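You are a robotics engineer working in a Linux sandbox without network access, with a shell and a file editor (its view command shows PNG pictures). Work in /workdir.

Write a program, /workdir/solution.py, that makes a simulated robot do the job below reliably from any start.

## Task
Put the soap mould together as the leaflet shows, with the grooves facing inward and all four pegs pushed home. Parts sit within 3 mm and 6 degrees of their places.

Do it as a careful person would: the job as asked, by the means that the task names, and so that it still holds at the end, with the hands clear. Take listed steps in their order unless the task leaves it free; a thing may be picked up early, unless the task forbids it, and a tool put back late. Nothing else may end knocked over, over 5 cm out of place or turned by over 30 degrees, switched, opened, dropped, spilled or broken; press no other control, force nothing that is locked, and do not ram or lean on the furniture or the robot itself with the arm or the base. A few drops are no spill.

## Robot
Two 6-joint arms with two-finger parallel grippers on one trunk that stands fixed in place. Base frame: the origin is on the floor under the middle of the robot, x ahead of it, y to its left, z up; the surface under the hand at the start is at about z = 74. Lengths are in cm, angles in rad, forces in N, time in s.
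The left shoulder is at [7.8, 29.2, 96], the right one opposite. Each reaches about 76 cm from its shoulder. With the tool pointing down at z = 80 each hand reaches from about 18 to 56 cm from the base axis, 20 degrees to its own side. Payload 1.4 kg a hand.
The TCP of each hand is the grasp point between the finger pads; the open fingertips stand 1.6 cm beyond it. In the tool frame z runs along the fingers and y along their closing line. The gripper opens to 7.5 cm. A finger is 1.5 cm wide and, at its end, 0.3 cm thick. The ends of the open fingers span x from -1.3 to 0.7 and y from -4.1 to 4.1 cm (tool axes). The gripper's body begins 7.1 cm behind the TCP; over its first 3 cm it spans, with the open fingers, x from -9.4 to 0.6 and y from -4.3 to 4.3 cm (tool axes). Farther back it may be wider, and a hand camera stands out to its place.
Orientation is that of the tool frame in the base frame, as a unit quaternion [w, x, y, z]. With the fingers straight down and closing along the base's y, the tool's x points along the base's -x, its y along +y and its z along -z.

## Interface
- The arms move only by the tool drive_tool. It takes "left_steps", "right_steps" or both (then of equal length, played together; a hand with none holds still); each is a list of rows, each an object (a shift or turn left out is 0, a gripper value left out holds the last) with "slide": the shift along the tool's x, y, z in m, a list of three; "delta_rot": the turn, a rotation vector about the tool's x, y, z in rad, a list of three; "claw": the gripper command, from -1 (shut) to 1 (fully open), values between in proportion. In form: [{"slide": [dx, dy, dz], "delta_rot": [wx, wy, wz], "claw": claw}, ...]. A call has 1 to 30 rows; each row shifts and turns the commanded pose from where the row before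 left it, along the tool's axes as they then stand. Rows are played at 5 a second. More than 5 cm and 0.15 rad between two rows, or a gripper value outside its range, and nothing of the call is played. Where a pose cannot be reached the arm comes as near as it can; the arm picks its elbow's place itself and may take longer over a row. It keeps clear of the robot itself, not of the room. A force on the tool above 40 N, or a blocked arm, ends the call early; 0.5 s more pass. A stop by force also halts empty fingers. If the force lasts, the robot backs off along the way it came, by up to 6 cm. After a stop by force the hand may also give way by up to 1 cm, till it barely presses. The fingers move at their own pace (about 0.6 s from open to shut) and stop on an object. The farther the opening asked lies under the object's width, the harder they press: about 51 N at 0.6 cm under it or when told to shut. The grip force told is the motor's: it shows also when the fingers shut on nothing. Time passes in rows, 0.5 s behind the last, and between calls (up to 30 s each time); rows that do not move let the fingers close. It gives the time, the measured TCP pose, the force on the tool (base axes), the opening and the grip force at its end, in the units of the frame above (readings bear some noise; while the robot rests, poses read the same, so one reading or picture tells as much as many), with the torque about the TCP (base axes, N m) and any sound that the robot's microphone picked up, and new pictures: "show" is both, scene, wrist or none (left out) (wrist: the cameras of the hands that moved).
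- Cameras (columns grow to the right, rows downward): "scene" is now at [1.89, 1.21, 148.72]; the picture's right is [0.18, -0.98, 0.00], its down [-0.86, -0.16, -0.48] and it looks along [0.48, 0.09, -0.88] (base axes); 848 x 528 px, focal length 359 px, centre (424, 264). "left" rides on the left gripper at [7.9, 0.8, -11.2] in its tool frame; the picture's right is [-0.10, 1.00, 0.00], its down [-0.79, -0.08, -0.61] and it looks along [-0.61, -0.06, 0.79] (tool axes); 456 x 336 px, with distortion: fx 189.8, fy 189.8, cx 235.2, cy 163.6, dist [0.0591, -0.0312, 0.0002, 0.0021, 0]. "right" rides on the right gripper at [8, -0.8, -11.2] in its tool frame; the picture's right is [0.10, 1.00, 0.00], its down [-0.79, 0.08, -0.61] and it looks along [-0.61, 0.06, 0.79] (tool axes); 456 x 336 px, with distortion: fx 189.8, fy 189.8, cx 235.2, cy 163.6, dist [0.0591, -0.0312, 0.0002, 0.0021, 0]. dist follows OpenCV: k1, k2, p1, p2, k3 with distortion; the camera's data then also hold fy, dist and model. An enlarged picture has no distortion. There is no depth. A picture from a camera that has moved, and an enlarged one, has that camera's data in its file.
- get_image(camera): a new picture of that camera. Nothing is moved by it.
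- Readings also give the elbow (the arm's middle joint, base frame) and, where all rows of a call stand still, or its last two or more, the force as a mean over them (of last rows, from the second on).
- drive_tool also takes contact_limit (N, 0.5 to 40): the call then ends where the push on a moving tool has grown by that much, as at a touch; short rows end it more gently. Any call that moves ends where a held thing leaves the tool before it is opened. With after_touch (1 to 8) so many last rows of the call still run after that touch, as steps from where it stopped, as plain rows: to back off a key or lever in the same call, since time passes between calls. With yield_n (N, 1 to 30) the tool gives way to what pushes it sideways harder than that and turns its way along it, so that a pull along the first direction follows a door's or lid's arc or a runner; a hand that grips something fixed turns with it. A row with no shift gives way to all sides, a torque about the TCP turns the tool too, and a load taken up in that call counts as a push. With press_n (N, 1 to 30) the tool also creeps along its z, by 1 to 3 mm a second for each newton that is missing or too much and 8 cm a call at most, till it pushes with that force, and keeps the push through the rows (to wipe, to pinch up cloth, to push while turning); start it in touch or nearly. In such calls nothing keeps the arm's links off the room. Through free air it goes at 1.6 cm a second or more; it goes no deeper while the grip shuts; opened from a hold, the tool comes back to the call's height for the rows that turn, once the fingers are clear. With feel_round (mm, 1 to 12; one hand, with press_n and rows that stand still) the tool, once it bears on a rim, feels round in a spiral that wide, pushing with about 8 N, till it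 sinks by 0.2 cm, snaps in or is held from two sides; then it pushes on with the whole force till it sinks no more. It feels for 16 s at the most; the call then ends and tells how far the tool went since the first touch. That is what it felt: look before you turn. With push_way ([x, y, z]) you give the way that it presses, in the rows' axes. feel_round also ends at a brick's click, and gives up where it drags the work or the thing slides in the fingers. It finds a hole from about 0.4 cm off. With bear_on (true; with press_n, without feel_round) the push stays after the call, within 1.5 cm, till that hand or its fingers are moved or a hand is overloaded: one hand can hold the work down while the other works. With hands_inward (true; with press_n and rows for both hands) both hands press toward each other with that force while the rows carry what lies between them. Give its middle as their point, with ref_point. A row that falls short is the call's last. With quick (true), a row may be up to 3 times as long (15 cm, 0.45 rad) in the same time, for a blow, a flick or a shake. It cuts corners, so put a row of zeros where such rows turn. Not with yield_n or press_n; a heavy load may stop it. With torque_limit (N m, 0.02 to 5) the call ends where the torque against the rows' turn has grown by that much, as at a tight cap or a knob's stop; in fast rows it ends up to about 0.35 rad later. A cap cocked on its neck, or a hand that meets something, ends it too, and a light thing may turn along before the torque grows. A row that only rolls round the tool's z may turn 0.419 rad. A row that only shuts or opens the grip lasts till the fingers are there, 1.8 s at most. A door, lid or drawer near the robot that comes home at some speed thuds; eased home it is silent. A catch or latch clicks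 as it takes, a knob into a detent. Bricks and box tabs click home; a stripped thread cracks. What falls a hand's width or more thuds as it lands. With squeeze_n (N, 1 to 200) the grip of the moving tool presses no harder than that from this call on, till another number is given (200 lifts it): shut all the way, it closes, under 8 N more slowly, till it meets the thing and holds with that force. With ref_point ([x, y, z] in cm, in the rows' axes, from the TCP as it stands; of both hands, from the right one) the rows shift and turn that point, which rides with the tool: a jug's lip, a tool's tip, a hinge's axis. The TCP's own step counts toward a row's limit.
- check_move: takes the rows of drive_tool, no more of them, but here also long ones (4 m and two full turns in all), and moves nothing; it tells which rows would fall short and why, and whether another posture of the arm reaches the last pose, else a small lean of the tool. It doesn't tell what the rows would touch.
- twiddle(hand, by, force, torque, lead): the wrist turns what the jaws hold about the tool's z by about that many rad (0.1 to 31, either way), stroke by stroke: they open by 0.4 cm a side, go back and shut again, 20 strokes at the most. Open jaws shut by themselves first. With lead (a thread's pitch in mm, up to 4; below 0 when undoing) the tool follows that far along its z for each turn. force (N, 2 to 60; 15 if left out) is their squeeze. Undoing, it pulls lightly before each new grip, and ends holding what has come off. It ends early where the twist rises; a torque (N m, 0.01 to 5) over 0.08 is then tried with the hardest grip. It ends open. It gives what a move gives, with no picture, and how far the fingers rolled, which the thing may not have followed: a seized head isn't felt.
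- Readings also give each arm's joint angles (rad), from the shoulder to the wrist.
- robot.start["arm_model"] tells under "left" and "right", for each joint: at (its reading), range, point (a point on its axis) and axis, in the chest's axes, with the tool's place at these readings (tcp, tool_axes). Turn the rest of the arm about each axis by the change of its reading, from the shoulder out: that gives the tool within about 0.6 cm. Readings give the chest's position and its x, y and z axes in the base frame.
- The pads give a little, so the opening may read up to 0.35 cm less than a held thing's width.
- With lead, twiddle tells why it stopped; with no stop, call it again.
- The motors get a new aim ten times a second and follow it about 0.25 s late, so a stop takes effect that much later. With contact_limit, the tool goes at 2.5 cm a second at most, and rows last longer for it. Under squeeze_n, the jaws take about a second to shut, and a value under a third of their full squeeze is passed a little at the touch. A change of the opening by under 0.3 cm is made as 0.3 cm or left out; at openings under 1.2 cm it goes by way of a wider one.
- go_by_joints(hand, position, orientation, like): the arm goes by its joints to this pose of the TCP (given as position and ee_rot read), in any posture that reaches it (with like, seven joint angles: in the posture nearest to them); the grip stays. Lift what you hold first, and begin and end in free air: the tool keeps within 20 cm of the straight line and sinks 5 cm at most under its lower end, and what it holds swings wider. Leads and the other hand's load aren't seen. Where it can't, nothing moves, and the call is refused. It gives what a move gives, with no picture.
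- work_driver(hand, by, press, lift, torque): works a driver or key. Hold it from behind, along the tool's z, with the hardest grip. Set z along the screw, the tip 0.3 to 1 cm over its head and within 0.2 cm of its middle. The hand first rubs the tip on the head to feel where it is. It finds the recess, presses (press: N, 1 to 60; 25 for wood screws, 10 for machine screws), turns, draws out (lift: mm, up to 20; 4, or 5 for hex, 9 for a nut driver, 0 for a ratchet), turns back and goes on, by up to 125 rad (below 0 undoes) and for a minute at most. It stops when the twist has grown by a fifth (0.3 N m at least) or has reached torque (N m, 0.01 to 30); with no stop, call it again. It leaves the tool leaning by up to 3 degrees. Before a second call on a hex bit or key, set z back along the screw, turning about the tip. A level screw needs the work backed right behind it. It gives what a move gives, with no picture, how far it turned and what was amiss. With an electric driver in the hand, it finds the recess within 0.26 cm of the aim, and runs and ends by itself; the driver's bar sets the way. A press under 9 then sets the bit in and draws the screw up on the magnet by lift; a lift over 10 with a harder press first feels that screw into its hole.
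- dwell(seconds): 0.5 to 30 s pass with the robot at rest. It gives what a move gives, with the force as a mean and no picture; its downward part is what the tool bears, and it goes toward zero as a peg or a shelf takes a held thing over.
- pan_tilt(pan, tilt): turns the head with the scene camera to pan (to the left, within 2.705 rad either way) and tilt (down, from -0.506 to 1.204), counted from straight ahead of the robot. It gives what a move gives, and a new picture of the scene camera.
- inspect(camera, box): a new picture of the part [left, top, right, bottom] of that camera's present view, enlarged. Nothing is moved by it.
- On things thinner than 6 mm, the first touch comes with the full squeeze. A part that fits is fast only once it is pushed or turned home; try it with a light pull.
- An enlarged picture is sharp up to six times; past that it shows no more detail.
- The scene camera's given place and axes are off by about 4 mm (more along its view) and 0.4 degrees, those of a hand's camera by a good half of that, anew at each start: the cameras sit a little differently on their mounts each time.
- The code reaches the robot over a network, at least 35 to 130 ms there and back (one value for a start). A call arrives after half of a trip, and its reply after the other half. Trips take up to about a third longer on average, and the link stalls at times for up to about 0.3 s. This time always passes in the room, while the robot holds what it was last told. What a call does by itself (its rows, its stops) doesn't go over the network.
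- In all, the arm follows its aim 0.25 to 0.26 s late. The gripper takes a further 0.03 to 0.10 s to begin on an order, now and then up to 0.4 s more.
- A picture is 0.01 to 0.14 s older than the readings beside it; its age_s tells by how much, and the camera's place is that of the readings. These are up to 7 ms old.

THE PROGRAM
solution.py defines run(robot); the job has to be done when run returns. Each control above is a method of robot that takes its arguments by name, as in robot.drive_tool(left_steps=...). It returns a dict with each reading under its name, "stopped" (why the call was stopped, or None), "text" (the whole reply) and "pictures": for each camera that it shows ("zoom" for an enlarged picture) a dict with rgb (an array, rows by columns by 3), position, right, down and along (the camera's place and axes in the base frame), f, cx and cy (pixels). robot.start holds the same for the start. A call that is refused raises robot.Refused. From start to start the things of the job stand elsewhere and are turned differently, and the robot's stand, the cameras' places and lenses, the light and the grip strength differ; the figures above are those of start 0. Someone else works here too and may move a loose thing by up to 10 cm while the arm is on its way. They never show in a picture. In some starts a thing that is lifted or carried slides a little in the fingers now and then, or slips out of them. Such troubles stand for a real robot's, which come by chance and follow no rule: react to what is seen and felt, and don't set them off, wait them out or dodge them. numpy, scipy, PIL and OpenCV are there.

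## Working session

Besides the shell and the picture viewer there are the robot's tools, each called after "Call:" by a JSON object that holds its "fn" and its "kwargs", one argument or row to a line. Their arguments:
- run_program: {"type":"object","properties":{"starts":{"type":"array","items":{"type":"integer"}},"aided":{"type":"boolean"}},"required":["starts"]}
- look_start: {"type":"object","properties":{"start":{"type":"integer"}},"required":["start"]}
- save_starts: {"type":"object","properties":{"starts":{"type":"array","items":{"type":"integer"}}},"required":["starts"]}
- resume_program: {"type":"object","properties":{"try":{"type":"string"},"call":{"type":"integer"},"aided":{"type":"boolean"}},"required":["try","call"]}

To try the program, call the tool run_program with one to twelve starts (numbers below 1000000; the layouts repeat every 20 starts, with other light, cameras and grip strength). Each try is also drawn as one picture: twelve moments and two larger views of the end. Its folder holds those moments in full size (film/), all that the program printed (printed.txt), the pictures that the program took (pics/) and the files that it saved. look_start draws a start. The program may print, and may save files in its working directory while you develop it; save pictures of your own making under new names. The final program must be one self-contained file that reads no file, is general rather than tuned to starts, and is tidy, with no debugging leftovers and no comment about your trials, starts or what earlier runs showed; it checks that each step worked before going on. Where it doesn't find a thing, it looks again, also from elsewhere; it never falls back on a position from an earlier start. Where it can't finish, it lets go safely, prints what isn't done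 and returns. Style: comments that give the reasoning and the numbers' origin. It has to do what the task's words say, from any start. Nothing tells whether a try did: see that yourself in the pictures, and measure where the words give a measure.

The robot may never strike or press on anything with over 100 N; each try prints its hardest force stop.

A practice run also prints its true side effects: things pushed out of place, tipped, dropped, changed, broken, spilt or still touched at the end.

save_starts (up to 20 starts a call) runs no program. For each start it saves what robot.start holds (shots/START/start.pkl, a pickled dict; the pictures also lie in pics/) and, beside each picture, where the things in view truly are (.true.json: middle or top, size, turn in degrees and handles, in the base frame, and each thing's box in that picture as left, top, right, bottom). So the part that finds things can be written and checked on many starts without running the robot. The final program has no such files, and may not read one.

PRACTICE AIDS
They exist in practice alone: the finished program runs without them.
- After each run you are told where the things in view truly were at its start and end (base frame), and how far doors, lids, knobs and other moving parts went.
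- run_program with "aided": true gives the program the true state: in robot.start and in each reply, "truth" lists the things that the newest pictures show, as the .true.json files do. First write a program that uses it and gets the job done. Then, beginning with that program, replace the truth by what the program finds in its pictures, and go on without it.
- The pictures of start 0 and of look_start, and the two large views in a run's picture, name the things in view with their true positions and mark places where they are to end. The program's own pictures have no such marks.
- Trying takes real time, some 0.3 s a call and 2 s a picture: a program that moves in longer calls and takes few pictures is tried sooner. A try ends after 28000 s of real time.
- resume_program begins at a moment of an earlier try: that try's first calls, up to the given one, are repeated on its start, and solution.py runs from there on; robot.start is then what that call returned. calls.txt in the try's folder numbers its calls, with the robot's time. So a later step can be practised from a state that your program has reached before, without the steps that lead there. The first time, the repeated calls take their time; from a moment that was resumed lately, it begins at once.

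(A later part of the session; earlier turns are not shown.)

View /workdir/tmp/a.png

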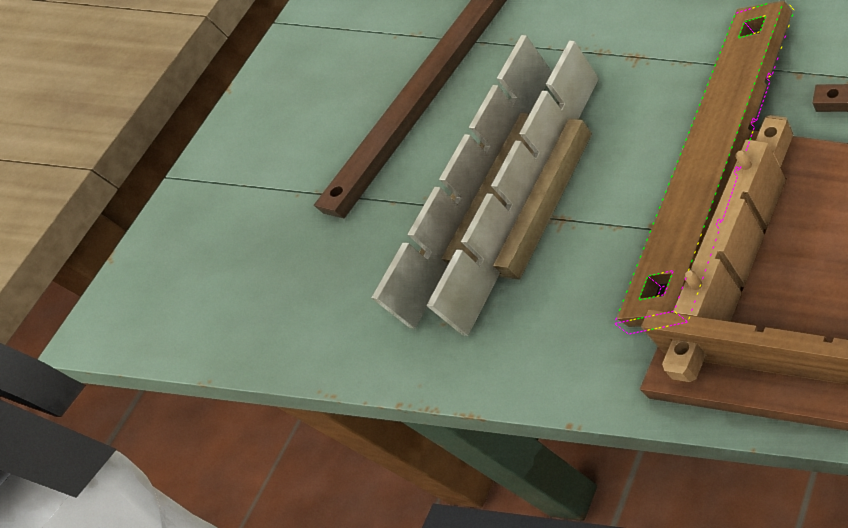

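```bash
cd /workdir; wc -l src/*.py; cat src/a_geom.py src/b_shape.py src/c_parts.py
```

```text
   169 src/a_geom.py
   171 src/b_shape.py
   104 src/c_parts.py
   262 src/d_fit.py
    93 src/e_survey.py
   169 src/f_arm.py
   427 src/g_world.py
   389 src/h_plan.py
   403 src/i_hands.py
   220 src/j_job.py
  2407 total
import collections
import contextlib
import copy
import functools
import itertools

import cv2
import numpy as np
from scipy.spatial import ConvexHull, cKDTree
from scipy.spatial.transform import Rotation

# ---------------------------------------------------------------------------
# Poses. A pose is a 4x4 matrix, lengths are in cm, angles in rad.
# ---------------------------------------------------------------------------

DEG = np.pi / 180
UP = np.array([0.0, 0.0, 1.0])


def rot_x(a):
    c, s = np.cos(a), np.sin(a)
    return np.array([[1, 0, 0], [0, c, -s], [0, s, c]])


def rot_y(a):
    c, s = np.cos(a), np.sin(a)
    return np.array([[c, 0, s], [0, 1, 0], [-s, 0, c]])


def rot_z(a):
    c, s = np.cos(a), np.sin(a)
    return np.array([[c, -s, 0], [s, c, 0], [0, 0, 1]])


def rot_exp(v):
    return cv2.Rodrigues(np.asarray(v, float).reshape(3, 1))[0]


def rot_log(R):
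    return Rotation.from_matrix(R).as_rotvec()


def pose(p=(0, 0, 0), R=None):
    T = np.eye(4)
    T[:3, 3] = p
    if R is not None:
        T[:3, :3] = R
    return T


def inv(T):
    return pose(-T[:3, :3].T @ T[:3, 3], T[:3, :3].T)


def apply(T, points):
    return np.asarray(points, float) @ T[:3, :3].T + T[:3, 3]


def shifted(T, d):
    """T moved by d along the room's axes; T may be an array of poses."""
    T = T.copy()
    T[..., :3, 3] += d
    return T


def nudged(T, step):
    """T shifted by step[:3] and turned by step[3:] about its own origin, in the room's axes."""
    return pose(T[:3, 3] + step[:3], rot_exp(step[3:]) @ T[:3, :3])


def step_between(A, B):
    """The step with nudged(A, step) == B."""
    return np.r_[B[:3, 3] - A[:3, 3], rot_log(B[:3, :3] @ A[:3, :3].T)]


def stepped(step):
    """Where a step along and about a frame's own axes leads, seen from that frame."""
    return pose(step[:3], rot_exp(step[3:]))


def own_step(A, B):
    """The step with A @ stepped(step) == B."""
    return step_between(np.eye(4), inv(A) @ B)


def doubt_of(cm, deg):
    """Spreads along and about a frame's own axes; each argument is one number or three."""
    return np.r_[np.broadcast_to(cm, 3), np.broadcast_to(deg, 3) * DEG]


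def apart(A, B):
    """Distance and angle between two poses."""
    step = step_between(A, B)
    return np.linalg.norm(step[:3]), np.linalg.norm(step[3:])


def yaw_of(T):
    return np.arctan2(T[1, 0], T[0, 0])


def tilt_of(T):
    return np.arccos(np.clip(T[2, 2], -1, 1))


def wrap(a):
    return (a + np.pi) % (2 * np.pi) - np.pi


def unit(v):
    v = np.asarray(v, float)
    return v / np.maximum(np.linalg.norm(v, axis=-1, keepdims=True), 1e-12)


# ---------------------------------------------------------------------------
# Arm kinematics. The link lengths are those of the robot's arm_model. Joints
# here are (heading, shoulder, elbow, wrist pitch, wrist side, roll), counted
# the same way for both arms.
# ---------------------------------------------------------------------------

ARM_ROOT = {"left": np.array([6.0, 30.0, 96.0]), "right": np.array([6.0, -30.0, 96.0])}
SHOULDER_OUT, UPPER_ARM, WRIST_LINK = 2.0, 26.4, 7.4
FOREARM, FOREARM_BEND = np.hypot(24.5, 6.0), np.arctan2(6.0, 24.5)
WRIST_TO_TCP = np.array([4.4, 0.0, 16.63])
JOINT_LOW = np.array([-2.583, -1.535, FOREARM_BEND, -1.535, -1.535, -2.059])
JOINT_HIGH = np.array([2.583, 2.059, 3.054, 1.535, 1.535, 2.059])


def arm_frames(side, q):
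    """Frames of the upper arm, forearm, wrist link and TCP."""
    heading = rot_z(q[0])
    upper = pose(ARM_ROOT[side] + heading[:, 0] * SHOULDER_OUT, heading @ rot_y(q[1]))
    fore = upper @ pose([0, 0, UPPER_ARM], rot_y(q[2] - FOREARM_BEND))
    wrist = fore @ pose([0, 0, FOREARM], rot_y(q[3] + FOREARM_BEND))
    tool = wrist @ pose([0, 0, WRIST_LINK], rot_x(q[4]) @ rot_z(q[5])) @ pose(WRIST_TO_TCP)
    return upper, fore, wrist, tool


def tool_pose(side, q):
    return arm_frames(side, q)[3]


def joints_for(side, T):
    """Elbow-up joint angles for one TCP pose or an array of them; beyond its length the arm is stretched out."""
    R = T[..., :3, :3]
    x, y, z = np.moveaxis(T[..., :3, 3] - R @ WRIST_TO_TCP - ARM_ROOT[side], -1, 0)
    heading = np.arctan2(y, x)
    c, s = np.cos(heading)[..., None], np.sin(heading)[..., None]
    ahead, across = c * R[..., 0, :] + s * R[..., 1, :], c * R[..., 1, :] - s * R[..., 0, :]
    aside = -np.arcsin(np.clip(across[..., 2], -1, 1))
    pitch = np.arctan2(ahead[..., 2], R[..., 2, 2]) % (2 * np.pi)
    roll = np.arctan2(across[..., 0], across[..., 1])
    out = np.hypot(x, y) - SHOULDER_OUT - WRIST_LINK * np.sin(pitch)
    up = z - WRIST_LINK * np.cos(pitch)
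    bend = np.arccos(np.clip((out**2 + up**2 - UPPER_ARM**2 - FOREARM**2) / (2 * UPPER_ARM * FOREARM), -1, 1))
    shoulder = np.arctan2(out, up) - np.arctan2(FOREARM * np.sin(bend), UPPER_ARM + FOREARM * np.cos(bend))
    elbow = bend + FOREARM_BEND
    return np.stack([heading, shoulder, elbow, pitch - shoulder - elbow, aside, roll], -1)


def joint_margin(q, least_bend=0.2):
    """How far the nearest joint is from its end; the nearly straight elbow counts as an end."""
    room = np.minimum(q - JOINT_LOW, JOINT_HIGH - q)
    room[..., 2] = np.minimum(0.5 * (q[..., 2] - JOINT_LOW[2] - least_bend), room[..., 2])
    return room.min(-1)


def downward(heading, pitch):
    """Tool axes with x toward heading and the fingers down; pitch swings the fingertips away from x."""
    return rot_z(heading) @ rot_x(np.pi) @ rot_y(-pitch)
# ---------------------------------------------------------------------------
# Shapes: convex pieces (for lines of sight and clearance) and sharp edges
# (for matching with pictures).
# ---------------------------------------------------------------------------

UNKNOWN, TABLE, RED_WOOD, PALE_WOOD, BROWN_WOOD, DARK_WOOD, WHITE, RACK_WOOD, ROBOT, HOLE = range(10)


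def box(x0, x1, y0, y1, z0, z1):
    return np.sort([[x0, y0, z0], [x1, y1, z1]], axis=0).astype(float)


def corners(b):
    return np.array(list(itertools.product(*b.T)))


def ring(x, y, z, r, n=12):
    a = np.arange(n) * 2 * np.pi / n
    return np.c_[x + r * np.cos(a), y + r * np.sin(a), np.full(n, z)]


class Shape:
    def __init__(self, material):
        self.material = material
        self.hulls, self.edges, self.rims, self.rounds, self.recesses = [], [], [], [], []

    def blocks(self, solid, cuts=(), shaded=True):
        """Add boxes with boxes cut out of them. Cuts lie in the shade unless told otherwise."""
        every = np.array(list(solid) + list(cuts))
        grid = [np.unique(every[:, :, k].round(4)) for k in range(3)]
        mid = np.stack(np.meshgrid(*[(g[1:] + g[:-1]) / 2 for g in grid], indexing="ij"), -1)

        def within(boxes):
            return sum((((mid > b[0]) & (mid < b[1])).all(-1) for b in boxes), np.zeros(mid.shape[:3])) > 0

        full = within(solid) & ~within(cuts)
        for axis in range(3):
            # A grid line is an edge where one or three of the four cells round it are filled.
            b, c = [k for k in range(3) if k != axis]
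            cells = np.pad(full.transpose(b, c, axis), 1).astype(int)
            sharp = (cells[1:, 1:] + cells[:-1, 1:] + cells[1:, :-1] + cells[:-1, :-1]) % 2
            change = np.diff(sharp, axis=2)
            for (i, j, first), (_, _, last) in zip(np.argwhere(change > 0), np.argwhere(change < 0)):
                ends = np.zeros((2, 3))
                ends[:, b], ends[:, c], ends[:, axis] = grid[b][i], grid[c][j], grid[axis][[first, last]]
                self.edges.append(ends)
        todo = full.copy()
        while todo.any():
            low = np.argwhere(todo)[0]
            high = low + 1
            for axis in (2, 0, 1):
                grow = np.eye(3, dtype=int)[axis]
                while high[axis] < full.shape[axis] and full[tuple(map(slice, low, high + grow))].all():
                    high = high + grow
            todo[tuple(map(slice, low, high))] = False
            self.hulls.append(corners(np.array([[g[i] for g, i in zip(grid, end)] for end in (low, high)])))
        if shaded:
            self.recesses += list(cuts)
        return self

    def hull(self, points):
        self.hulls.append(np.asarray(points, float))
        return self

    def loop(self, points, into=None):
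        (self.edges if into is None else into).extend(np.stack([points, np.roll(points, -1, 0)], 1))
        return self

    def turned(self, x, y, profile, creases=()):
        """Add an upright turned piece from (z, radius) pairs; creases lists the pairs that show as circles."""
        for (z0, r0), (z1, r1) in zip(profile, profile[1:]):
            if z1 > z0:
                self.hull(np.vstack([ring(x, y, z0, r0 * 1.01), ring(x, y, z1, r1 * 1.01)]))
                self.rounds.append((x, y, z0, z1, r0, r1))
        for k in creases:
            self.loop(ring(x, y, profile[k][0], profile[k][1] * 1.03))
        return self

    def bore(self, x, y, z, r):
        """Add the rim of a round hole in an upper face."""
        return self.loop(ring(x, y, z, r * 1.03), self.rims)

    def done(self):
        planes = [np.unique(ConvexHull(h).equations.round(4), axis=0) for h in self.hulls]
        most = max(map(len, planes))
        self.planes = np.array([np.vstack([p] + [p[:1]] * (most - len(p))) for p in planes], np.float32)
        self.vertices = np.vstack(self.hulls)
        self.bounds = np.array([self.vertices.min(0), self.vertices.max(0)])
        # Long edges are cut up, so that the part in view can be picked out, and are sampled more thinly.
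        pieces, sparse = [], []
        for a, b in self.edges:
            n = int(np.linalg.norm(b - a) / 1.5) + 1
            stops = np.linspace(a, b, n + 1)
            pieces += list(np.stack([stops[:-1], stops[1:]], 1))
            sparse += [n > 4] * n
        self.segments = np.array(pieces + self.rims).reshape(-1, 2, 3)
        self.sparse = np.array(sparse + [False] * len(self.rims), bool)
        self.is_rim = np.arange(len(self.segments)) >= len(pieces)
        # Points along the edges, some 5 mm apart, for telling how near other things come.
        along = [self.segments[:, 0] + share * (self.segments[:, 1] - self.segments[:, 0]) for share in (1 / 3, 2 / 3, 1)]
        points = np.vstack([self.vertices] + along)
        self.points = points[np.unique((points / 0.25).round(), axis=0, return_index=True)[1]]
        return self

    def outline(self, eye):
        """All edges, with the contour lines of the turned pieces as seen from eye."""
        lines = []
        for x, y, z0, z1, r0, r1 in self.rounds:
            to_eye = eye[:2] - [x, y]
            slope = (r1 - r0) / (z1 - z0)
            c = (r0 + slope * (eye[2] - z0)) / max(np.hypot(*to_eye), 1e-6)
            if abs(c) < 0.9:
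                for a in np.arctan2(to_eye[1], to_eye[0]) + np.array([-1, 1]) * np.arccos(c):
                    lines.append([[x + r * np.cos(a), y + r * np.sin(a), z] for z, r in ((z0, r0), (z1, r1))])
        no = np.zeros(len(lines), bool)
        return np.vstack([self.segments, np.reshape(lines, (-1, 2, 3))]), np.r_[self.sparse, no], np.r_[self.is_rim, no]

    def cast(self, eye, rays):
        """Distance along each unit ray to this shape (inf for a miss) and the normal there."""
        reach, normal = np.full(len(rays), np.inf), np.zeros((len(rays), 3))
        with np.errstate(divide="ignore", invalid="ignore"):
            t = (self.bounds[:, None] - eye) / rays
            near = np.flatnonzero(np.maximum(t.min(0).max(1), 0) <= t.max(0).min(1))
            if not len(near):
                return reach, normal
            n = self.planes[..., :3].transpose(1, 0, 2)
            slope = n @ rays[near].T.astype(np.float32)
            t = (-(n @ eye + self.planes[..., 3].T))[..., None].astype(np.float32) / slope
        entering = np.where(slope < 0, t, -np.inf)
        enter, leave = entering.max(0), np.where(slope >= 0, t, np.inf).min(0)
        enter[~((enter < leave) & (enter > 0))] = np.inf
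        piece, each = enter.argmin(0), np.arange(len(near))
        reach[near] = enter[piece, each]
        normal[near] = self.planes[piece, entering[:, piece, each].argmax(0), :3]
        return reach, normal

    def gap(self, points):
        """Distance of points from the shape, on the low side near corners; negative inside."""
        if not len(points):
            return np.zeros(0)
        planes = self.planes.transpose(1, 0, 2)
        return (planes[..., :3] @ points.T.astype(np.float32) + planes[..., 3:]).max(0).min(0)

    def in_recess(self, points):
        inside = np.zeros(len(points), bool)
        for b in self.recesses:
            inside |= ((points > b[0] - 0.01) & (points < b[1] + 0.01)).all(1)
        return inside


class Node:
    """A frame that rides on a parent: a part, a hand, a camera or a link of an arm."""

    def __init__(self, name, local, shape=None, parent=None):
        self.name, self.local, self.shape, self.parent = name, local, shape, parent

    @property
    def pose(self):
        return self.local if self.parent is None else self.parent.pose @ self.local

    @pose.setter
    def pose(self, T):
        self.local = T if self.parent is None else inv(self.parent.pose) @ T

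    def ride_on(self, parent):
        T = self.pose
        self.parent = parent
        self.pose = T

    def chain(self):
        return [self] + ([] if self.parent is None else self.parent.chain())
# ---------------------------------------------------------------------------
# The parts. Each has x along its length, grooves facing +y and its origin in
# the middle of its underside. The sizes were measured by fitting these models
# to enlarged pictures.
# ---------------------------------------------------------------------------

BASE_TOP, POCKET_DEPTH = 1.8, 0.6
END_X, SIDE_Y = 12.92, 8.1             # middles of the mounted end and side boards
LONG_Y, SHORT_X = (-2.555, 2.555), (-7.368, -2.456, 2.456, 7.368)
PEG_Y, DOWEL_Y = 9.32, 5.1
TENON_TOP = 4.08                       # above the end board's underside
RACK_FLOOR, BLOCK_FLOOR, BLOCK_TOP = 0.6, 0.5, 2.75
SHORT_SLOTS, LONG_SLOTS = (-5.55, -1.85, 1.85, 5.55), (-2.1, 2.1)
BOTH = (-1, 1)


def end_board():
    shape = Shape(PALE_WOOD).blocks(
        [box(-7.41, 7.41, -0.9, 0.9, 0, 5.58), box(-10.59, 10.59, -0.9, 0.9, 2.1, TENON_TOP)],
        [box(x - 0.325, x + 0.325, 0.5, 1, -1, 6) for x in LONG_Y])
    for s in BOTH:
        root = corners(box(s * 10.59, s * 10.59, -0.9, 0.9, 2.1, TENON_TOP))[[0, 1, 3, 2]]
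        tip = corners(box(s * 11, s * 11, -0.68, 0.68, 2.31, 3.87))[[0, 1, 3, 2]]
        shape.hull(np.vstack([root, tip])).loop(tip).edges.extend(np.stack([root, tip], 1))
        shape.bore(s * PEG_Y, 0, TENON_TOP, 0.5)
        shape.turned(s * DOWEL_Y, 0, [(5.58, 0.42), (6.6, 0.42), (7.2, 0.25)], [2])
    return shape.done()


def rack(length, slots):
    width = slots[-1] + 1.58
    return Shape(RACK_WOOD).blocks([box(-length / 2, length / 2, -width, width, 0, 1.95)],
                                   [box(-9, 9, y - 0.37, y + 0.37, RACK_FLOOR, 3) for y in slots]).done()


def peg_block():
    shape = Shape(RACK_WOOD).blocks([box(-1.8, 1.8, -7, 7, 0, BLOCK_TOP)])
    for y in SHORT_SLOTS:
        shape.bore(0, y, BLOCK_TOP, 0.55)
    return shape.done()


SHAPES = {
    "base": Shape(RED_WOOD).blocks(
        [box(-16.5, 16.5, -11.5, 11.5, 0, BASE_TOP)],
        [box(s * END_X - 0.96, s * END_X + 0.96, -7.49, 7.49, BASE_TOP - POCKET_DEPTH, 2) for s in BOTH]).done(),
    "end board": end_board(),
    "side board": Shape(BROWN_WOOD).blocks(
        [box(-15.5, 15.5, -0.7, 0.7, 0, 5)],
        [box(x - 0.325, x + 0.325, 0.3, 1, -1, 6) for x in SHORT_X]
        + [box(s * END_X - 0.99, s * END_X + 0.99, -1, 1, 1.42, 3.6) for s in BOTH]).done(),
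    "peg": Shape(DARK_WOOD).turned(
        0, 0, [(0, 0.24), (0.55, 0.425), (5.6, 0.425), (5.6, 0.8), (7.19, 0.8), (7.4, 0.6)], [0, 3, 5]).done(),
    "long divider": Shape(WHITE).blocks(
        [box(-12.3, 12.3, -0.235, 0.235, 0, 5)], [box(x - 0.35, x + 0.35, -1, 1, 2.43, 6) for x in SHORT_X], False).done(),
    "short divider": Shape(WHITE).blocks(
        [box(-7.7, 7.7, -0.235, 0.235, 0, 5)], [box(x - 0.35, x + 0.35, -1, 1, -1, 2.57) for x in LONG_Y], False).done(),
    "batten": Shape(DARK_WOOD).blocks([box(-14.5, 14.5, -1, 1, 0, 1.3)])
    .bore(-END_X, 0, 1.3, 0.49).bore(END_X, 0, 1.3, 0.49).done(),
    "long rack": rack(14, LONG_SLOTS),
    "short rack": rack(10, SHORT_SLOTS),
    "peg block": peg_block(),
}


# ---------------------------------------------------------------------------
# The robot's own shape, read off pictures of it: good to a millimetre at the
# fingertips and to about a centimetre up the arm.
# ---------------------------------------------------------------------------

FINGER_FRONT = 0.67
FINGER_SECTIONS = (   # z, back edge in x, thickness
    (1.6, -0.39, 0.28), (0.6, -1.36, 0.47), (-0.6, -2.21, 0.65), (-2.0, -3.11, 1.13),
    (-4.3, -6.3, 2.15), (-5.4, -9.4, 2.5), (-7.2, -9.4, 2.5))


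def finger(side):
    """One finger, with its pad in the plane y = 0 and its back toward side * y."""
    shape = Shape(ROBOT)
    cuts = [corners(box(back, FINGER_FRONT, 0, side * thick, z, z)) for z, back, thick in FINGER_SECTIONS]
    for a, b in zip(cuts, cuts[1:]):
        shape.hull(np.vstack([a, b]))
    # Its outline as the hand's camera sees it: down the outer front edge, round the tip, up the pad's back edge.
    near_tip = FINGER_SECTIONS[:4]
    outline = np.array([(FINGER_FRONT, side * thick, z) for z, _, thick in near_tip[::-1]]
                       + [(FINGER_FRONT, 0, near_tip[0][0])] + [(back, 0, z) for z, back, _ in near_tip])
    shape.edges.extend(np.stack([outline[:-1], outline[1:]], 1))
    return shape.done()


def link(*boxes):
    shape = Shape(ROBOT)
    for b in boxes:
        shape.blocks([b])
    return shape


FINGERS = {side: finger(side) for side in BOTH}
PALM = link(box(-9.4, 0.7, -4.3, 4.3, -9.2, -6.3), box(7, 9.9, -2.1, 2.1, -13.2, -10.2),
            box(-2, 8, -1.5, 1.5, -12.7, -11.4), box(-9.4, -6, -2, 2, -11.5, -9)
            ).hull(np.vstack([ring(-4.4, 0, -9, 3.1, 8), ring(-4.4, 0, -17, 3.1, 8)])).done()
WRIST = link(box(-4, 4, -4.2, 4.2, -3.8, 10.5), box(-9.5, -4, -3.4, 3.4, 2, 11)).done()
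FOREARM_LINK = link(box(-4.5, 4.5, -3.8, 3.8, 4, FOREARM), box(-6, 5, -5.5, 5.5, -4.5, 7)).done()
UPPER_LINK = link(box(-4, 4, -5, 5, -4, UPPER_ARM)).done()
```

```bash
cd /workdir; cat src/d_fit.py src/e_survey.py
```

```text
# ---------------------------------------------------------------------------
# Measuring poses: the edges of the models are laid over pictures and the
# frames in doubt are moved until they match.
# ---------------------------------------------------------------------------

# Each material's colour on a level face relative to the table top, as (brightness, red over green,
# yellow over blue) in log units, and the spread of these. Measured in pictures from all three cameras.
TINTS = np.array([
    [0.00, 0.00, 0.00],     # unknown
    [-0.25, 0.02, 0.02],    # table, which is shaded next to the parts
    [-0.34, 0.49, 0.45],    # base
    [0.05, 0.32, 0.37],     # end boards
    [-0.32, 0.40, 0.47],    # side boards
    [-0.52, 0.38, 0.32],    # pegs and battens
    [0.32, 0.15, 0.05],     # dividers
    [-0.30, 0.27, 0.31],    # racks
    [-0.60, 0.15, 0.00],    # grippers
    [-0.90, 0.33, 0.35],    # holes
])
TINT_SPREAD = np.array([
    [9.0, 9.0, 9.0], [0.5, 0.07, 0.09], [0.3, 0.09, 0.13], [0.3, 0.09, 0.13], [0.35, 0.09, 0.14],
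    [0.3, 0.10, 0.13], [0.35, 0.07, 0.09], [0.4, 0.09, 0.13], [0.45, 0.07, 0.1], [0.7, 0.3, 0.3]])
WALL_SHADE, RECESS_SHADE = -0.48, -0.38   # the light comes from above
TABLE_Z = 74.0


def tint_of(rgb):
    r, g, b = np.moveaxis(np.log(np.asarray(rgb, np.float32) + 12), -1, 0)
    return np.stack([(r + g + b) / 3, r - g, (r + g) / 2 - b], -1)


class View:
    """A picture without distortion and the frame of the camera that took it. `table` is the tint of the table top,
    and `bare` tells at which points of its plane that is to be expected."""

    def __init__(self, picture, camera, table, bare):
        self.camera, self.table, self.bare, self.rgb = camera, table, bare, picture["rgb"]
        self.f = picture["f"]
        self.centre = np.array([picture["cx"], picture["cy"]]) - 0.5
        self.size = np.array(self.rgb.shape[1::-1])
        self.smooth = cv2.GaussianBlur(self.rgb.astype(np.float32), (0, 0), 0.6)

    def pixels(self, points):
        """Pixels and depths of points in the room."""
        local = apply(inv(self.camera.pose), points)
        return local[..., :2] / np.maximum(local[..., 2:], 1e-3) * self.f + self.centre, local[..., 2]

    def rays(self, uv):
        return unit(np.c_[(uv - self.centre) / self.f, np.ones(len(uv))]) @ self.camera.pose[:3, :3].T

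    def shows(self, uv, border=3):
        return ((uv > border) & (uv < self.size - 1 - border)).all(-1)

    def colours(self, uv):
        return cv2.remap(self.smooth, uv.astype(np.float32), None, cv2.INTER_LINEAR, borderMode=cv2.BORDER_REPLICATE)

    def measure_table(self):
        """Bring the table's tint up to date, if enough of the table shows."""
        if self.table is None:
            # Whatever a camera's colour cast, the table top is the greenest large face in the work area.
            uv = self.pixels(np.dstack([*np.meshgrid(np.arange(28, 72), np.arange(-40, 60)), np.full((100, 44), TABLE_Z)]))[0]
            tints = tint_of(self.colours(uv))[self.shows(uv)]
            self.table = np.median(tints[tints[:, 1] <= np.percentile(tints[:, 1], 25)], axis=0)
        tints = tint_of(cv2.blur(self.rgb, (3, 3))[::4, ::4]).reshape(-1, 3)
        like = tints[(abs(tints - self.table) < [0.8, 0.1, 0.13]).all(1)]
        if len(like) > 0.04 * len(tints):
            self.table = np.median(like[like[:, 0] >= np.percentile(like[:, 0], 30)], axis=0)


def look_along(eye, rays, things):
    """What the rays from eye meet: distance, material and how much it lies in the shade."""
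    with np.errstate(divide="ignore"):
        reach = np.where(rays[:, 2] < 0, (TABLE_Z - eye[2]) / rays[:, 2], np.inf)
    material = np.where(reach < 150, TABLE, UNKNOWN)
    normal, shade = np.tile(UP, (len(rays), 1)), np.zeros(len(rays))
    for thing in things:
        T = thing.pose
        own_eye, own_rays = apply(inv(T), eye), rays @ T[:3, :3]
        t, n = thing.shape.cast(own_eye, own_rays)
        hit = np.flatnonzero(t < reach)
        reach[hit], normal[hit], material[hit] = t[hit], n[hit] @ T[:3, :3].T, thing.shape.material
        shade[hit] = RECESS_SHADE * thing.shape.in_recess(own_eye + own_rays[hit] * t[hit, None])
    return reach, material, normal, shade + WALL_SHADE * (1 - np.clip(normal[:, 2], 0, 1))


class Marks:
    """Points on the visible model edges in one view, with the picture's edges found across each."""

    PEAKS = 4

    def __init__(self, view, parts, things, spacing):
        self.view, self.parts = view, parts
        eye = view.camera.pose[:3, 3]
        rows = [self._sample(part, k, eye, spacing) for k, part in enumerate(parts)]
        points, along, rim, owner = (np.concatenate(column) for column in zip(*rows))
        uv, depth = view.pixels(points)
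        across = along[:, ::-1] * [1, -1]
        rays = view.rays(np.vstack([uv, uv - 1.8 * across, uv + 1.8 * across]))
        found = reach, material, _, _ = look_along(eye, rays, things)
        material[(material == TABLE) & ~view.bare(eye + rays * np.minimum(reach, 200)[:, None])] = UNKNOWN
        reach, material, normal, shade = (a.reshape(3, len(uv), *a.shape[1:]) for a in found)
        distance = np.linalg.norm(points - eye, axis=1)
        material[2, rim] = HOLE
        differs = (material[1] != material[2]) | ((normal[1] * normal[2]).sum(1) < 0.9) | (shade[1] != shade[2])
        differs |= ~np.isclose(reach[1], reach[2], atol=1.5)
        own = np.array([part.shape.material for part in parts])[owner]
        # The robot's model is rough, so edges that run beside it are left out.
        keep = (reach[0] > distance - 0.2) & differs & ((material != ROBOT).all(0) | (own == ROBOT))
        keep &= (reach[1:] > distance - 1.0).all(0)
        self.points, self.uv, self.depth, self.owner = points[keep], uv[keep], depth[keep], owner[keep]
        self.across, self.material, self.shade = across[keep], material[1:, keep], shade[1:, keep]

    def _sample(self, part, k, eye, spacing):
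        T = part.pose
        segments, sparse, rim = part.shape.outline(apply(inv(T), eye))
        segments = apply(T, segments)
        uv, depth = self.view.pixels(segments)
        length = np.linalg.norm(uv[:, 1] - uv[:, 0], axis=1)
        good = (depth.min(1) > 2) & self.view.shows(uv, -20).any(1) & (length > 1.5)
        count = np.where(good, np.maximum(np.round(length / spacing / (1 + sparse)), 1), 0).astype(int)
        index = np.repeat(np.arange(len(count)), count)
        share = (np.arange(len(index)) - (np.cumsum(count) - count)[index] + 0.5) / count[index]
        points = segments[index, 0] + share[:, None] * (segments[index, 1] - segments[index, 0])
        inside = self.view.shows(self.view.pixels(points)[0])
        index = index[inside]
        along = unit(uv[index, 1] - uv[index, 0])
        return points[inside], along, rim[index], np.full(len(index), k)

    def slopes(self, free, load):
        """Pixels across each edge per step of each free frame, in that frame's own axes, and lastly per centimetre
        that the load swells toward the pads."""
        view = self.view
        R = view.camera.pose[:3, :3]
        lean = ((self.uv - view.centre) * self.across).sum(1) / view.f
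        pull = np.c_[self.across, -lean] @ R.T * (view.f / self.depth)[:, None]
        J = np.zeros((len(pull), 6 * len(free) + 1))
        if load in self.parts:
            outward = np.sign(apply(inv(load.pose), self.points)[:, 1]) * (self.owner == self.parts.index(load))
            J[:, -1] = pull @ load.pose[:3, 1] * outward
        for k, node in enumerate(free):
            moves = np.array([node in part.chain() for part in self.parts], float)[self.owner]
            moves -= node in view.camera.chain()
            if moves.any():
                T = node.pose
                own = pull @ T[:3, :3] * moves[:, None]
                J[:, 6 * k:6 * k + 6] = np.c_[own, np.cross(apply(inv(T), self.points), own)]
        return J

    def search(self, radii):
        """Find the best edges within so many pixels across each mark: offsets and how well they suit."""
        if not len(radii):
            self.offset = self.suits = np.zeros((0, self.PEAKS))
            return
        radius = int(radii.max())
        steps = np.arange(-radius - 3, radius + 4)
        line = self.uv[:, None] + steps[:, None] * self.across[:, None]
        along = self.across[:, None, ::-1] * [1, -1]
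        colour = sum(self.view.colours(line + k * along) for k in (-1.2, 0, 1.2)) / 3
        change = np.linalg.norm(colour[:, 2:] - colour[:, :-2], axis=2)[:, 1:-1]
        before, here, after = change[:, :-2], change[:, 1:-1], change[:, 2:]
        tint = tint_of(colour) - self.view.table
        sides = tint[:, 1:-5], tint[:, 5:-1]
        contrast = here / (colour[:, 3:-3].mean(2) + 30)
        suits = contrast**2 / (contrast**2 + 0.09**2) * ((here > before) & (here >= after))
        for seen, material, shade in zip(sides, self.material, self.shade):
            expected = TINTS[material] + shade[:, None] * [1, 0, 0]
            off = (((seen - expected[:, None]) / TINT_SPREAD[material][:, None]) ** 2).sum(2)
            suits *= 0.08 + 0.92 * np.exp(-0.25 * off)
        # Within one material only the shading tells the sides apart, and it tells which is darker.
        darker = np.sign(self.shade[0] - self.shade[1]) * (self.material[0] == self.material[1])
        darker = np.where(self.material[1] == HOLE, 1, darker)
        suits *= np.where(darker[:, None] * (sides[0][..., 0] - sides[1][..., 0]) < 0, 0.15, 1)
        suits *= self.view.shows(line[:, 3:-3], 2) & (abs(steps[3:-3]) <= radii[:, None])
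        best = np.argsort(-suits, axis=1)[:, :self.PEAKS]
        a, b, c, self.suits = (np.take_along_axis(v, best, 1) for v in (before, here, after, suits))
        self.offset = best - radius + np.clip(0.5 * (c - a) / np.maximum(2 * b - a - c, 1e-3), -0.5, 0.5)

    def support(self):
        """For each mark, how good an edge lies right under it (0 to 1)."""
        return (self.suits * np.exp(-0.5 * (self.offset / 1.0) ** 2)).max(1, initial=0)


class Fit:
    """Moves the frames in `doubt` until the parts' edges match the views.

    doubt maps each frame to its spread along and about its own axes. Afterwards the fit tells how
    well each part is borne out by the pictures.
    """

    EDGE_PX = 0.7       # scatter of a found edge about its model
    SHARED = 6.0        # neighbouring marks share their errors, so they count for less than they number
    STRAY = 0.12        # weight of "no edge here" beside the edges found
    SWELL = 0.01        # rounded edges blur a load's thickness by this much, which must not be taken for distance

    def __init__(self, views, parts, things, doubt, starts=1, rounds=3, spacing=6, load=None):
        self.views, self.parts, self.things, self.free, self.load = views, parts, things, list(doubt), load
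        self.prior = [node.local for node in self.free]
        self.spread = np.concatenate([np.broadcast_to(doubt[node], 6) for node in self.free] + [[self.SWELL]])
        self.spacing, self.random = spacing, np.random.default_rng(0)
        for k in range(rounds):
            self._round(0.4**k if k < rounds - 1 else 0.0, starts if k < 2 and k < rounds - 1 else 1)
        self._mark(0.0)
        self.result = [node.local for node in self.free]

    def undo(self):
        for node, local in zip(self.free, self.prior):
            node.local = local

    def redo(self):
        for node, local in zip(self.free, self.result):
            node.local = local

    def _blur(self, J, width):
        """How far each mark may be off, in pixels, when the doubts are narrowed to this share."""
        return width * np.sqrt(J**2 @ self.spread**2)

    def _mark(self, width):
        self.marks = [Marks(view, self.parts, self.things, self.spacing) for view in self.views]
        slopes = [marks.slopes(self.free, self.load) for marks in self.marks]
        for marks, J in zip(self.marks, slopes):
            marks.search(np.minimum(2.4 * self._blur(J, width) + 4, 48))
        return np.vstack(slopes)

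    def _round(self, width, starts):
        J = self._mark(width)
        offset = np.vstack([marks.offset for marks in self.marks]).astype(np.float32)
        suits = np.vstack([marks.suits for marks in self.marks]).astype(np.float32)
        drift = np.concatenate([own_step(T, node.local) for T, node in zip(self.prior, self.free)] + [[0]])
        stiffness = self.spread**-2.0
        first = np.minimum(self._blur(J, width) * (0.7 if starts == 1 else 0.35), 10)

        def settle(steps):
            for narrowing in (1, 0.75, 0.55, 0.4, 0.27, 0.17, 0.1, 0, 0):
                # Each mark is drawn softly to the edges near it; "near" narrows as the fit settles.
                scatter = (self.EDGE_PX**2 + (first * narrowing) ** 2).astype(np.float32)
                miss = offset - (steps @ J.T).astype(np.float32)[..., None]
                weight = suits * np.exp(miss**2 * (-0.5 / scatter[:, None]))
                total = weight.sum(2)
                scale = 1 / ((total + self.STRAY) * scatter * self.SHARED)
                normal = (J.T * (total * scale)[:, None]) @ J + np.diag(stiffness)
                pull = ((weight * miss).sum(2) * scale) @ J - (steps + drift) * stiffness
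                steps = steps + np.linalg.solve(normal, pull[..., None])[..., 0]
            merit = np.log(total + self.STRAY).sum(1) / self.SHARED - 0.5 * (steps + drift) ** 2 @ stiffness
            return steps[merit.argmax()]

        # Random starts seldom suit many frames at once, so those in much doubt are then tried one by one.
        alone = [mask for mask in np.arange(len(drift)) // 6 == np.arange(1, len(self.free))[:, None]
                 if starts > 1 and self._blur(J * mask, width).max(initial=0) > 4]
        best = np.zeros(len(drift))
        for mask, count in [(1, starts)] + [(mask, min(starts, 14)) for mask in alone]:
            tries = self.random.normal(size=(count, len(drift))) * self.spread * width * mask
            tries[0] = 0
            best = settle(best + tries)
        for node, step in zip(self.free, best[:-1].reshape(-1, 6)):
            node.local = node.local @ stepped(step)

    def support(self, *parts, view=None):
        """Mean support and number of the visible marks of these parts, or of all; in one view, or in all."""
        owners = [k for k, part in enumerate(self.parts) if part in parts or not parts]
        found = np.concatenate([marks.support()[np.isin(marks.owner, owners)]
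                                for k, marks in enumerate(self.marks) if view in (k, None)])
        return (found.mean() if len(found) else 0.0), len(found)
# ---------------------------------------------------------------------------
# Searching the table in the pictures of the head camera.
# ---------------------------------------------------------------------------

class TableMap:
    """The head camera's pictures, redrawn as if seen from straight above."""

    PX = 4                                  # pixels per cm
    LOW, HIGH = np.array([12.0, -64.0]), np.array([92.0, 94.0])

    def __init__(self, views):
        self.views, self.layers = views, {}
        self.xy = np.stack(np.meshgrid(*[np.arange(a, b, 1 / self.PX) for a, b in zip(self.LOW, self.HIGH)],
                                       indexing="ij"), -1)

    def tints(self, height):
        """Tints relative to the table top. Faces at this height above it show in their true places."""
        if height not in self.layers:
            points = np.dstack([self.xy, np.full(self.xy.shape[:2], TABLE_Z + height)])
            layer, inmost = np.zeros(points.shape, np.float32), np.zeros(points.shape[:2])
            for view in self.views:
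                uv = view.pixels(points)[0].astype(np.float32)
                border = np.minimum(uv, view.size - 1 - uv).min(-1)
                use = border > inmost
                seen = cv2.remap(cv2.GaussianBlur(view.rgb, (0, 0), 1.0), uv, None, cv2.INTER_LINEAR)
                layer[use], inmost[use] = tint_of(seen[use]) - view.table, border[use]
            self.layers[height] = layer
        return self.layers[height]

    def likeness(self, height, material):
        off = (((self.tints(height) - TINTS[material]) / TINT_SPREAD[material]) ** 2).sum(-1)
        return np.exp(-0.25 * off).astype(np.float32)

    def patches(self, material, bodies, bare):
        """Middle, direction and length of the patches of a material that neither the known bodies nor the table
        account for, the largest first."""
        height, eye = 1.5, self.views[0].camera.pose[:3, 3]
        points = np.dstack([self.xy, np.full(self.xy.shape[:2], TABLE_Z + height)])
        _, known, _, shade = look_along(eye, unit(points.reshape(-1, 3) - eye), bodies)
        seen = self.tints(height).reshape(-1, 3)
        off = [(((seen - TINTS[m] - np.outer(s, [1, 0, 0])) / TINT_SPREAD[m]) ** 2).sum(1)
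               for m, s in ((known, shade), (material, 0), (material, WALL_SHADE))]
        stray = (np.minimum(off[1], off[2]) < np.minimum(off[0] - 0.5, 5)) & (known != material)
        stray = (stray.reshape(points.shape[:2]) & bare(points)).astype(np.uint8)
        # Slivers along the edges of known things go; grooves and slots across a patch are bridged.
        stray = cv2.morphologyEx(stray, cv2.MORPH_OPEN, np.ones((3, 3)))
        count, labels = cv2.connectedComponents(cv2.dilate(stray, np.ones((5, 5))))
        found = []
        for cells in sorted((points[labels * stray == k] for k in range(1, count)), key=len, reverse=True):
            axes = np.linalg.eigh(np.cov(cells[:, :2].T))[1]
            low, high = np.percentile(cells[:, :2] @ axes, [1, 99], axis=0)
            middle = np.r_[axes @ (low + high) / 2, TABLE_Z + height]
            found.append((pose(middle, rot_z(np.arctan2(axes[1, 1], axes[0, 1]))), high[1] - low[1]))
        return found

    @functools.lru_cache(maxsize=8)
    def rectangles(self, length, width, height, material):
        """The likeliest places (x, y, yaw) of a level face of this size and material, best first."""
        layer = np.dstack([self.tints(height) * np.float32([1, 3, 2]), self.likeness(height, material)])
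        long, wide = length * self.PX, width * self.PX
        middle = np.array(layer.shape[1::-1]) / 2

        def edges(image, dx, dy):
            square = cv2.transform(cv2.Sobel(image, cv2.CV_32F, dx, dy, scale=0.25) ** 2, np.float32([[1, 1, 1, 0]]))
            return square / (square + 0.2**2)

        def moved(image, dx, dy):
            return cv2.warpAffine(image, np.float32([[1, 0, dx], [0, 1, dy]]), image.shape[::-1])

        found = []
        for yaw in np.arange(0, 180, 2) * DEG:
            # Turned so that the face's length runs along the rows, its sides and ends are sums over boxes.
            R = np.array([[np.sin(yaw), np.cos(yaw)], [np.cos(yaw), -np.sin(yaw)]])
            size = (2 * abs(R) @ middle).astype(int)
            turned = cv2.warpAffine(layer, np.c_[R, size / 2 - R @ middle], tuple(size))
            ends, sides = edges(turned, 1, 0), edges(turned, 0, 1)
            sides = np.maximum(cv2.blur(sides - 0.5 * ends, (int(long) | 1, 1)), 0)
            ends = cv2.blur(ends, (3, int(wide) | 1))
            score = cv2.blur(turned[..., 3], (int(long) | 1, max(int(wide) - 2, 0) | 1))
            score *= np.sqrt((moved(sides, 0, wide / 2) + 0.05) * (moved(sides, 0, -wide / 2) + 0.05))
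            score *= 0.5 + moved(ends, long / 2, 0) + moved(ends, -long / 2, 0)
            peaks = np.argwhere((score == cv2.dilate(score, np.ones((5, 9)))) & (score > 0.05))
            places = ((peaks[:, ::-1] - size / 2) @ R + middle)[:, ::-1] / self.PX + self.LOW
            found += [(s, *p, yaw) for s, p in zip(score[tuple(peaks.T)], places)]
        kept = []
        for _, x, y, yaw in sorted(found, reverse=True):
            place = pose([x, y, TABLE_Z], rot_z(yaw))
            gaps = [abs(apply(inv(other), place[:3, 3])) for other in kept]
            if not any(gap[0] < 2.5 and gap[1] < 0.8 for gap in gaps):
                kept.append(place)
            if len(kept) == 12:
                break
        return kept
```

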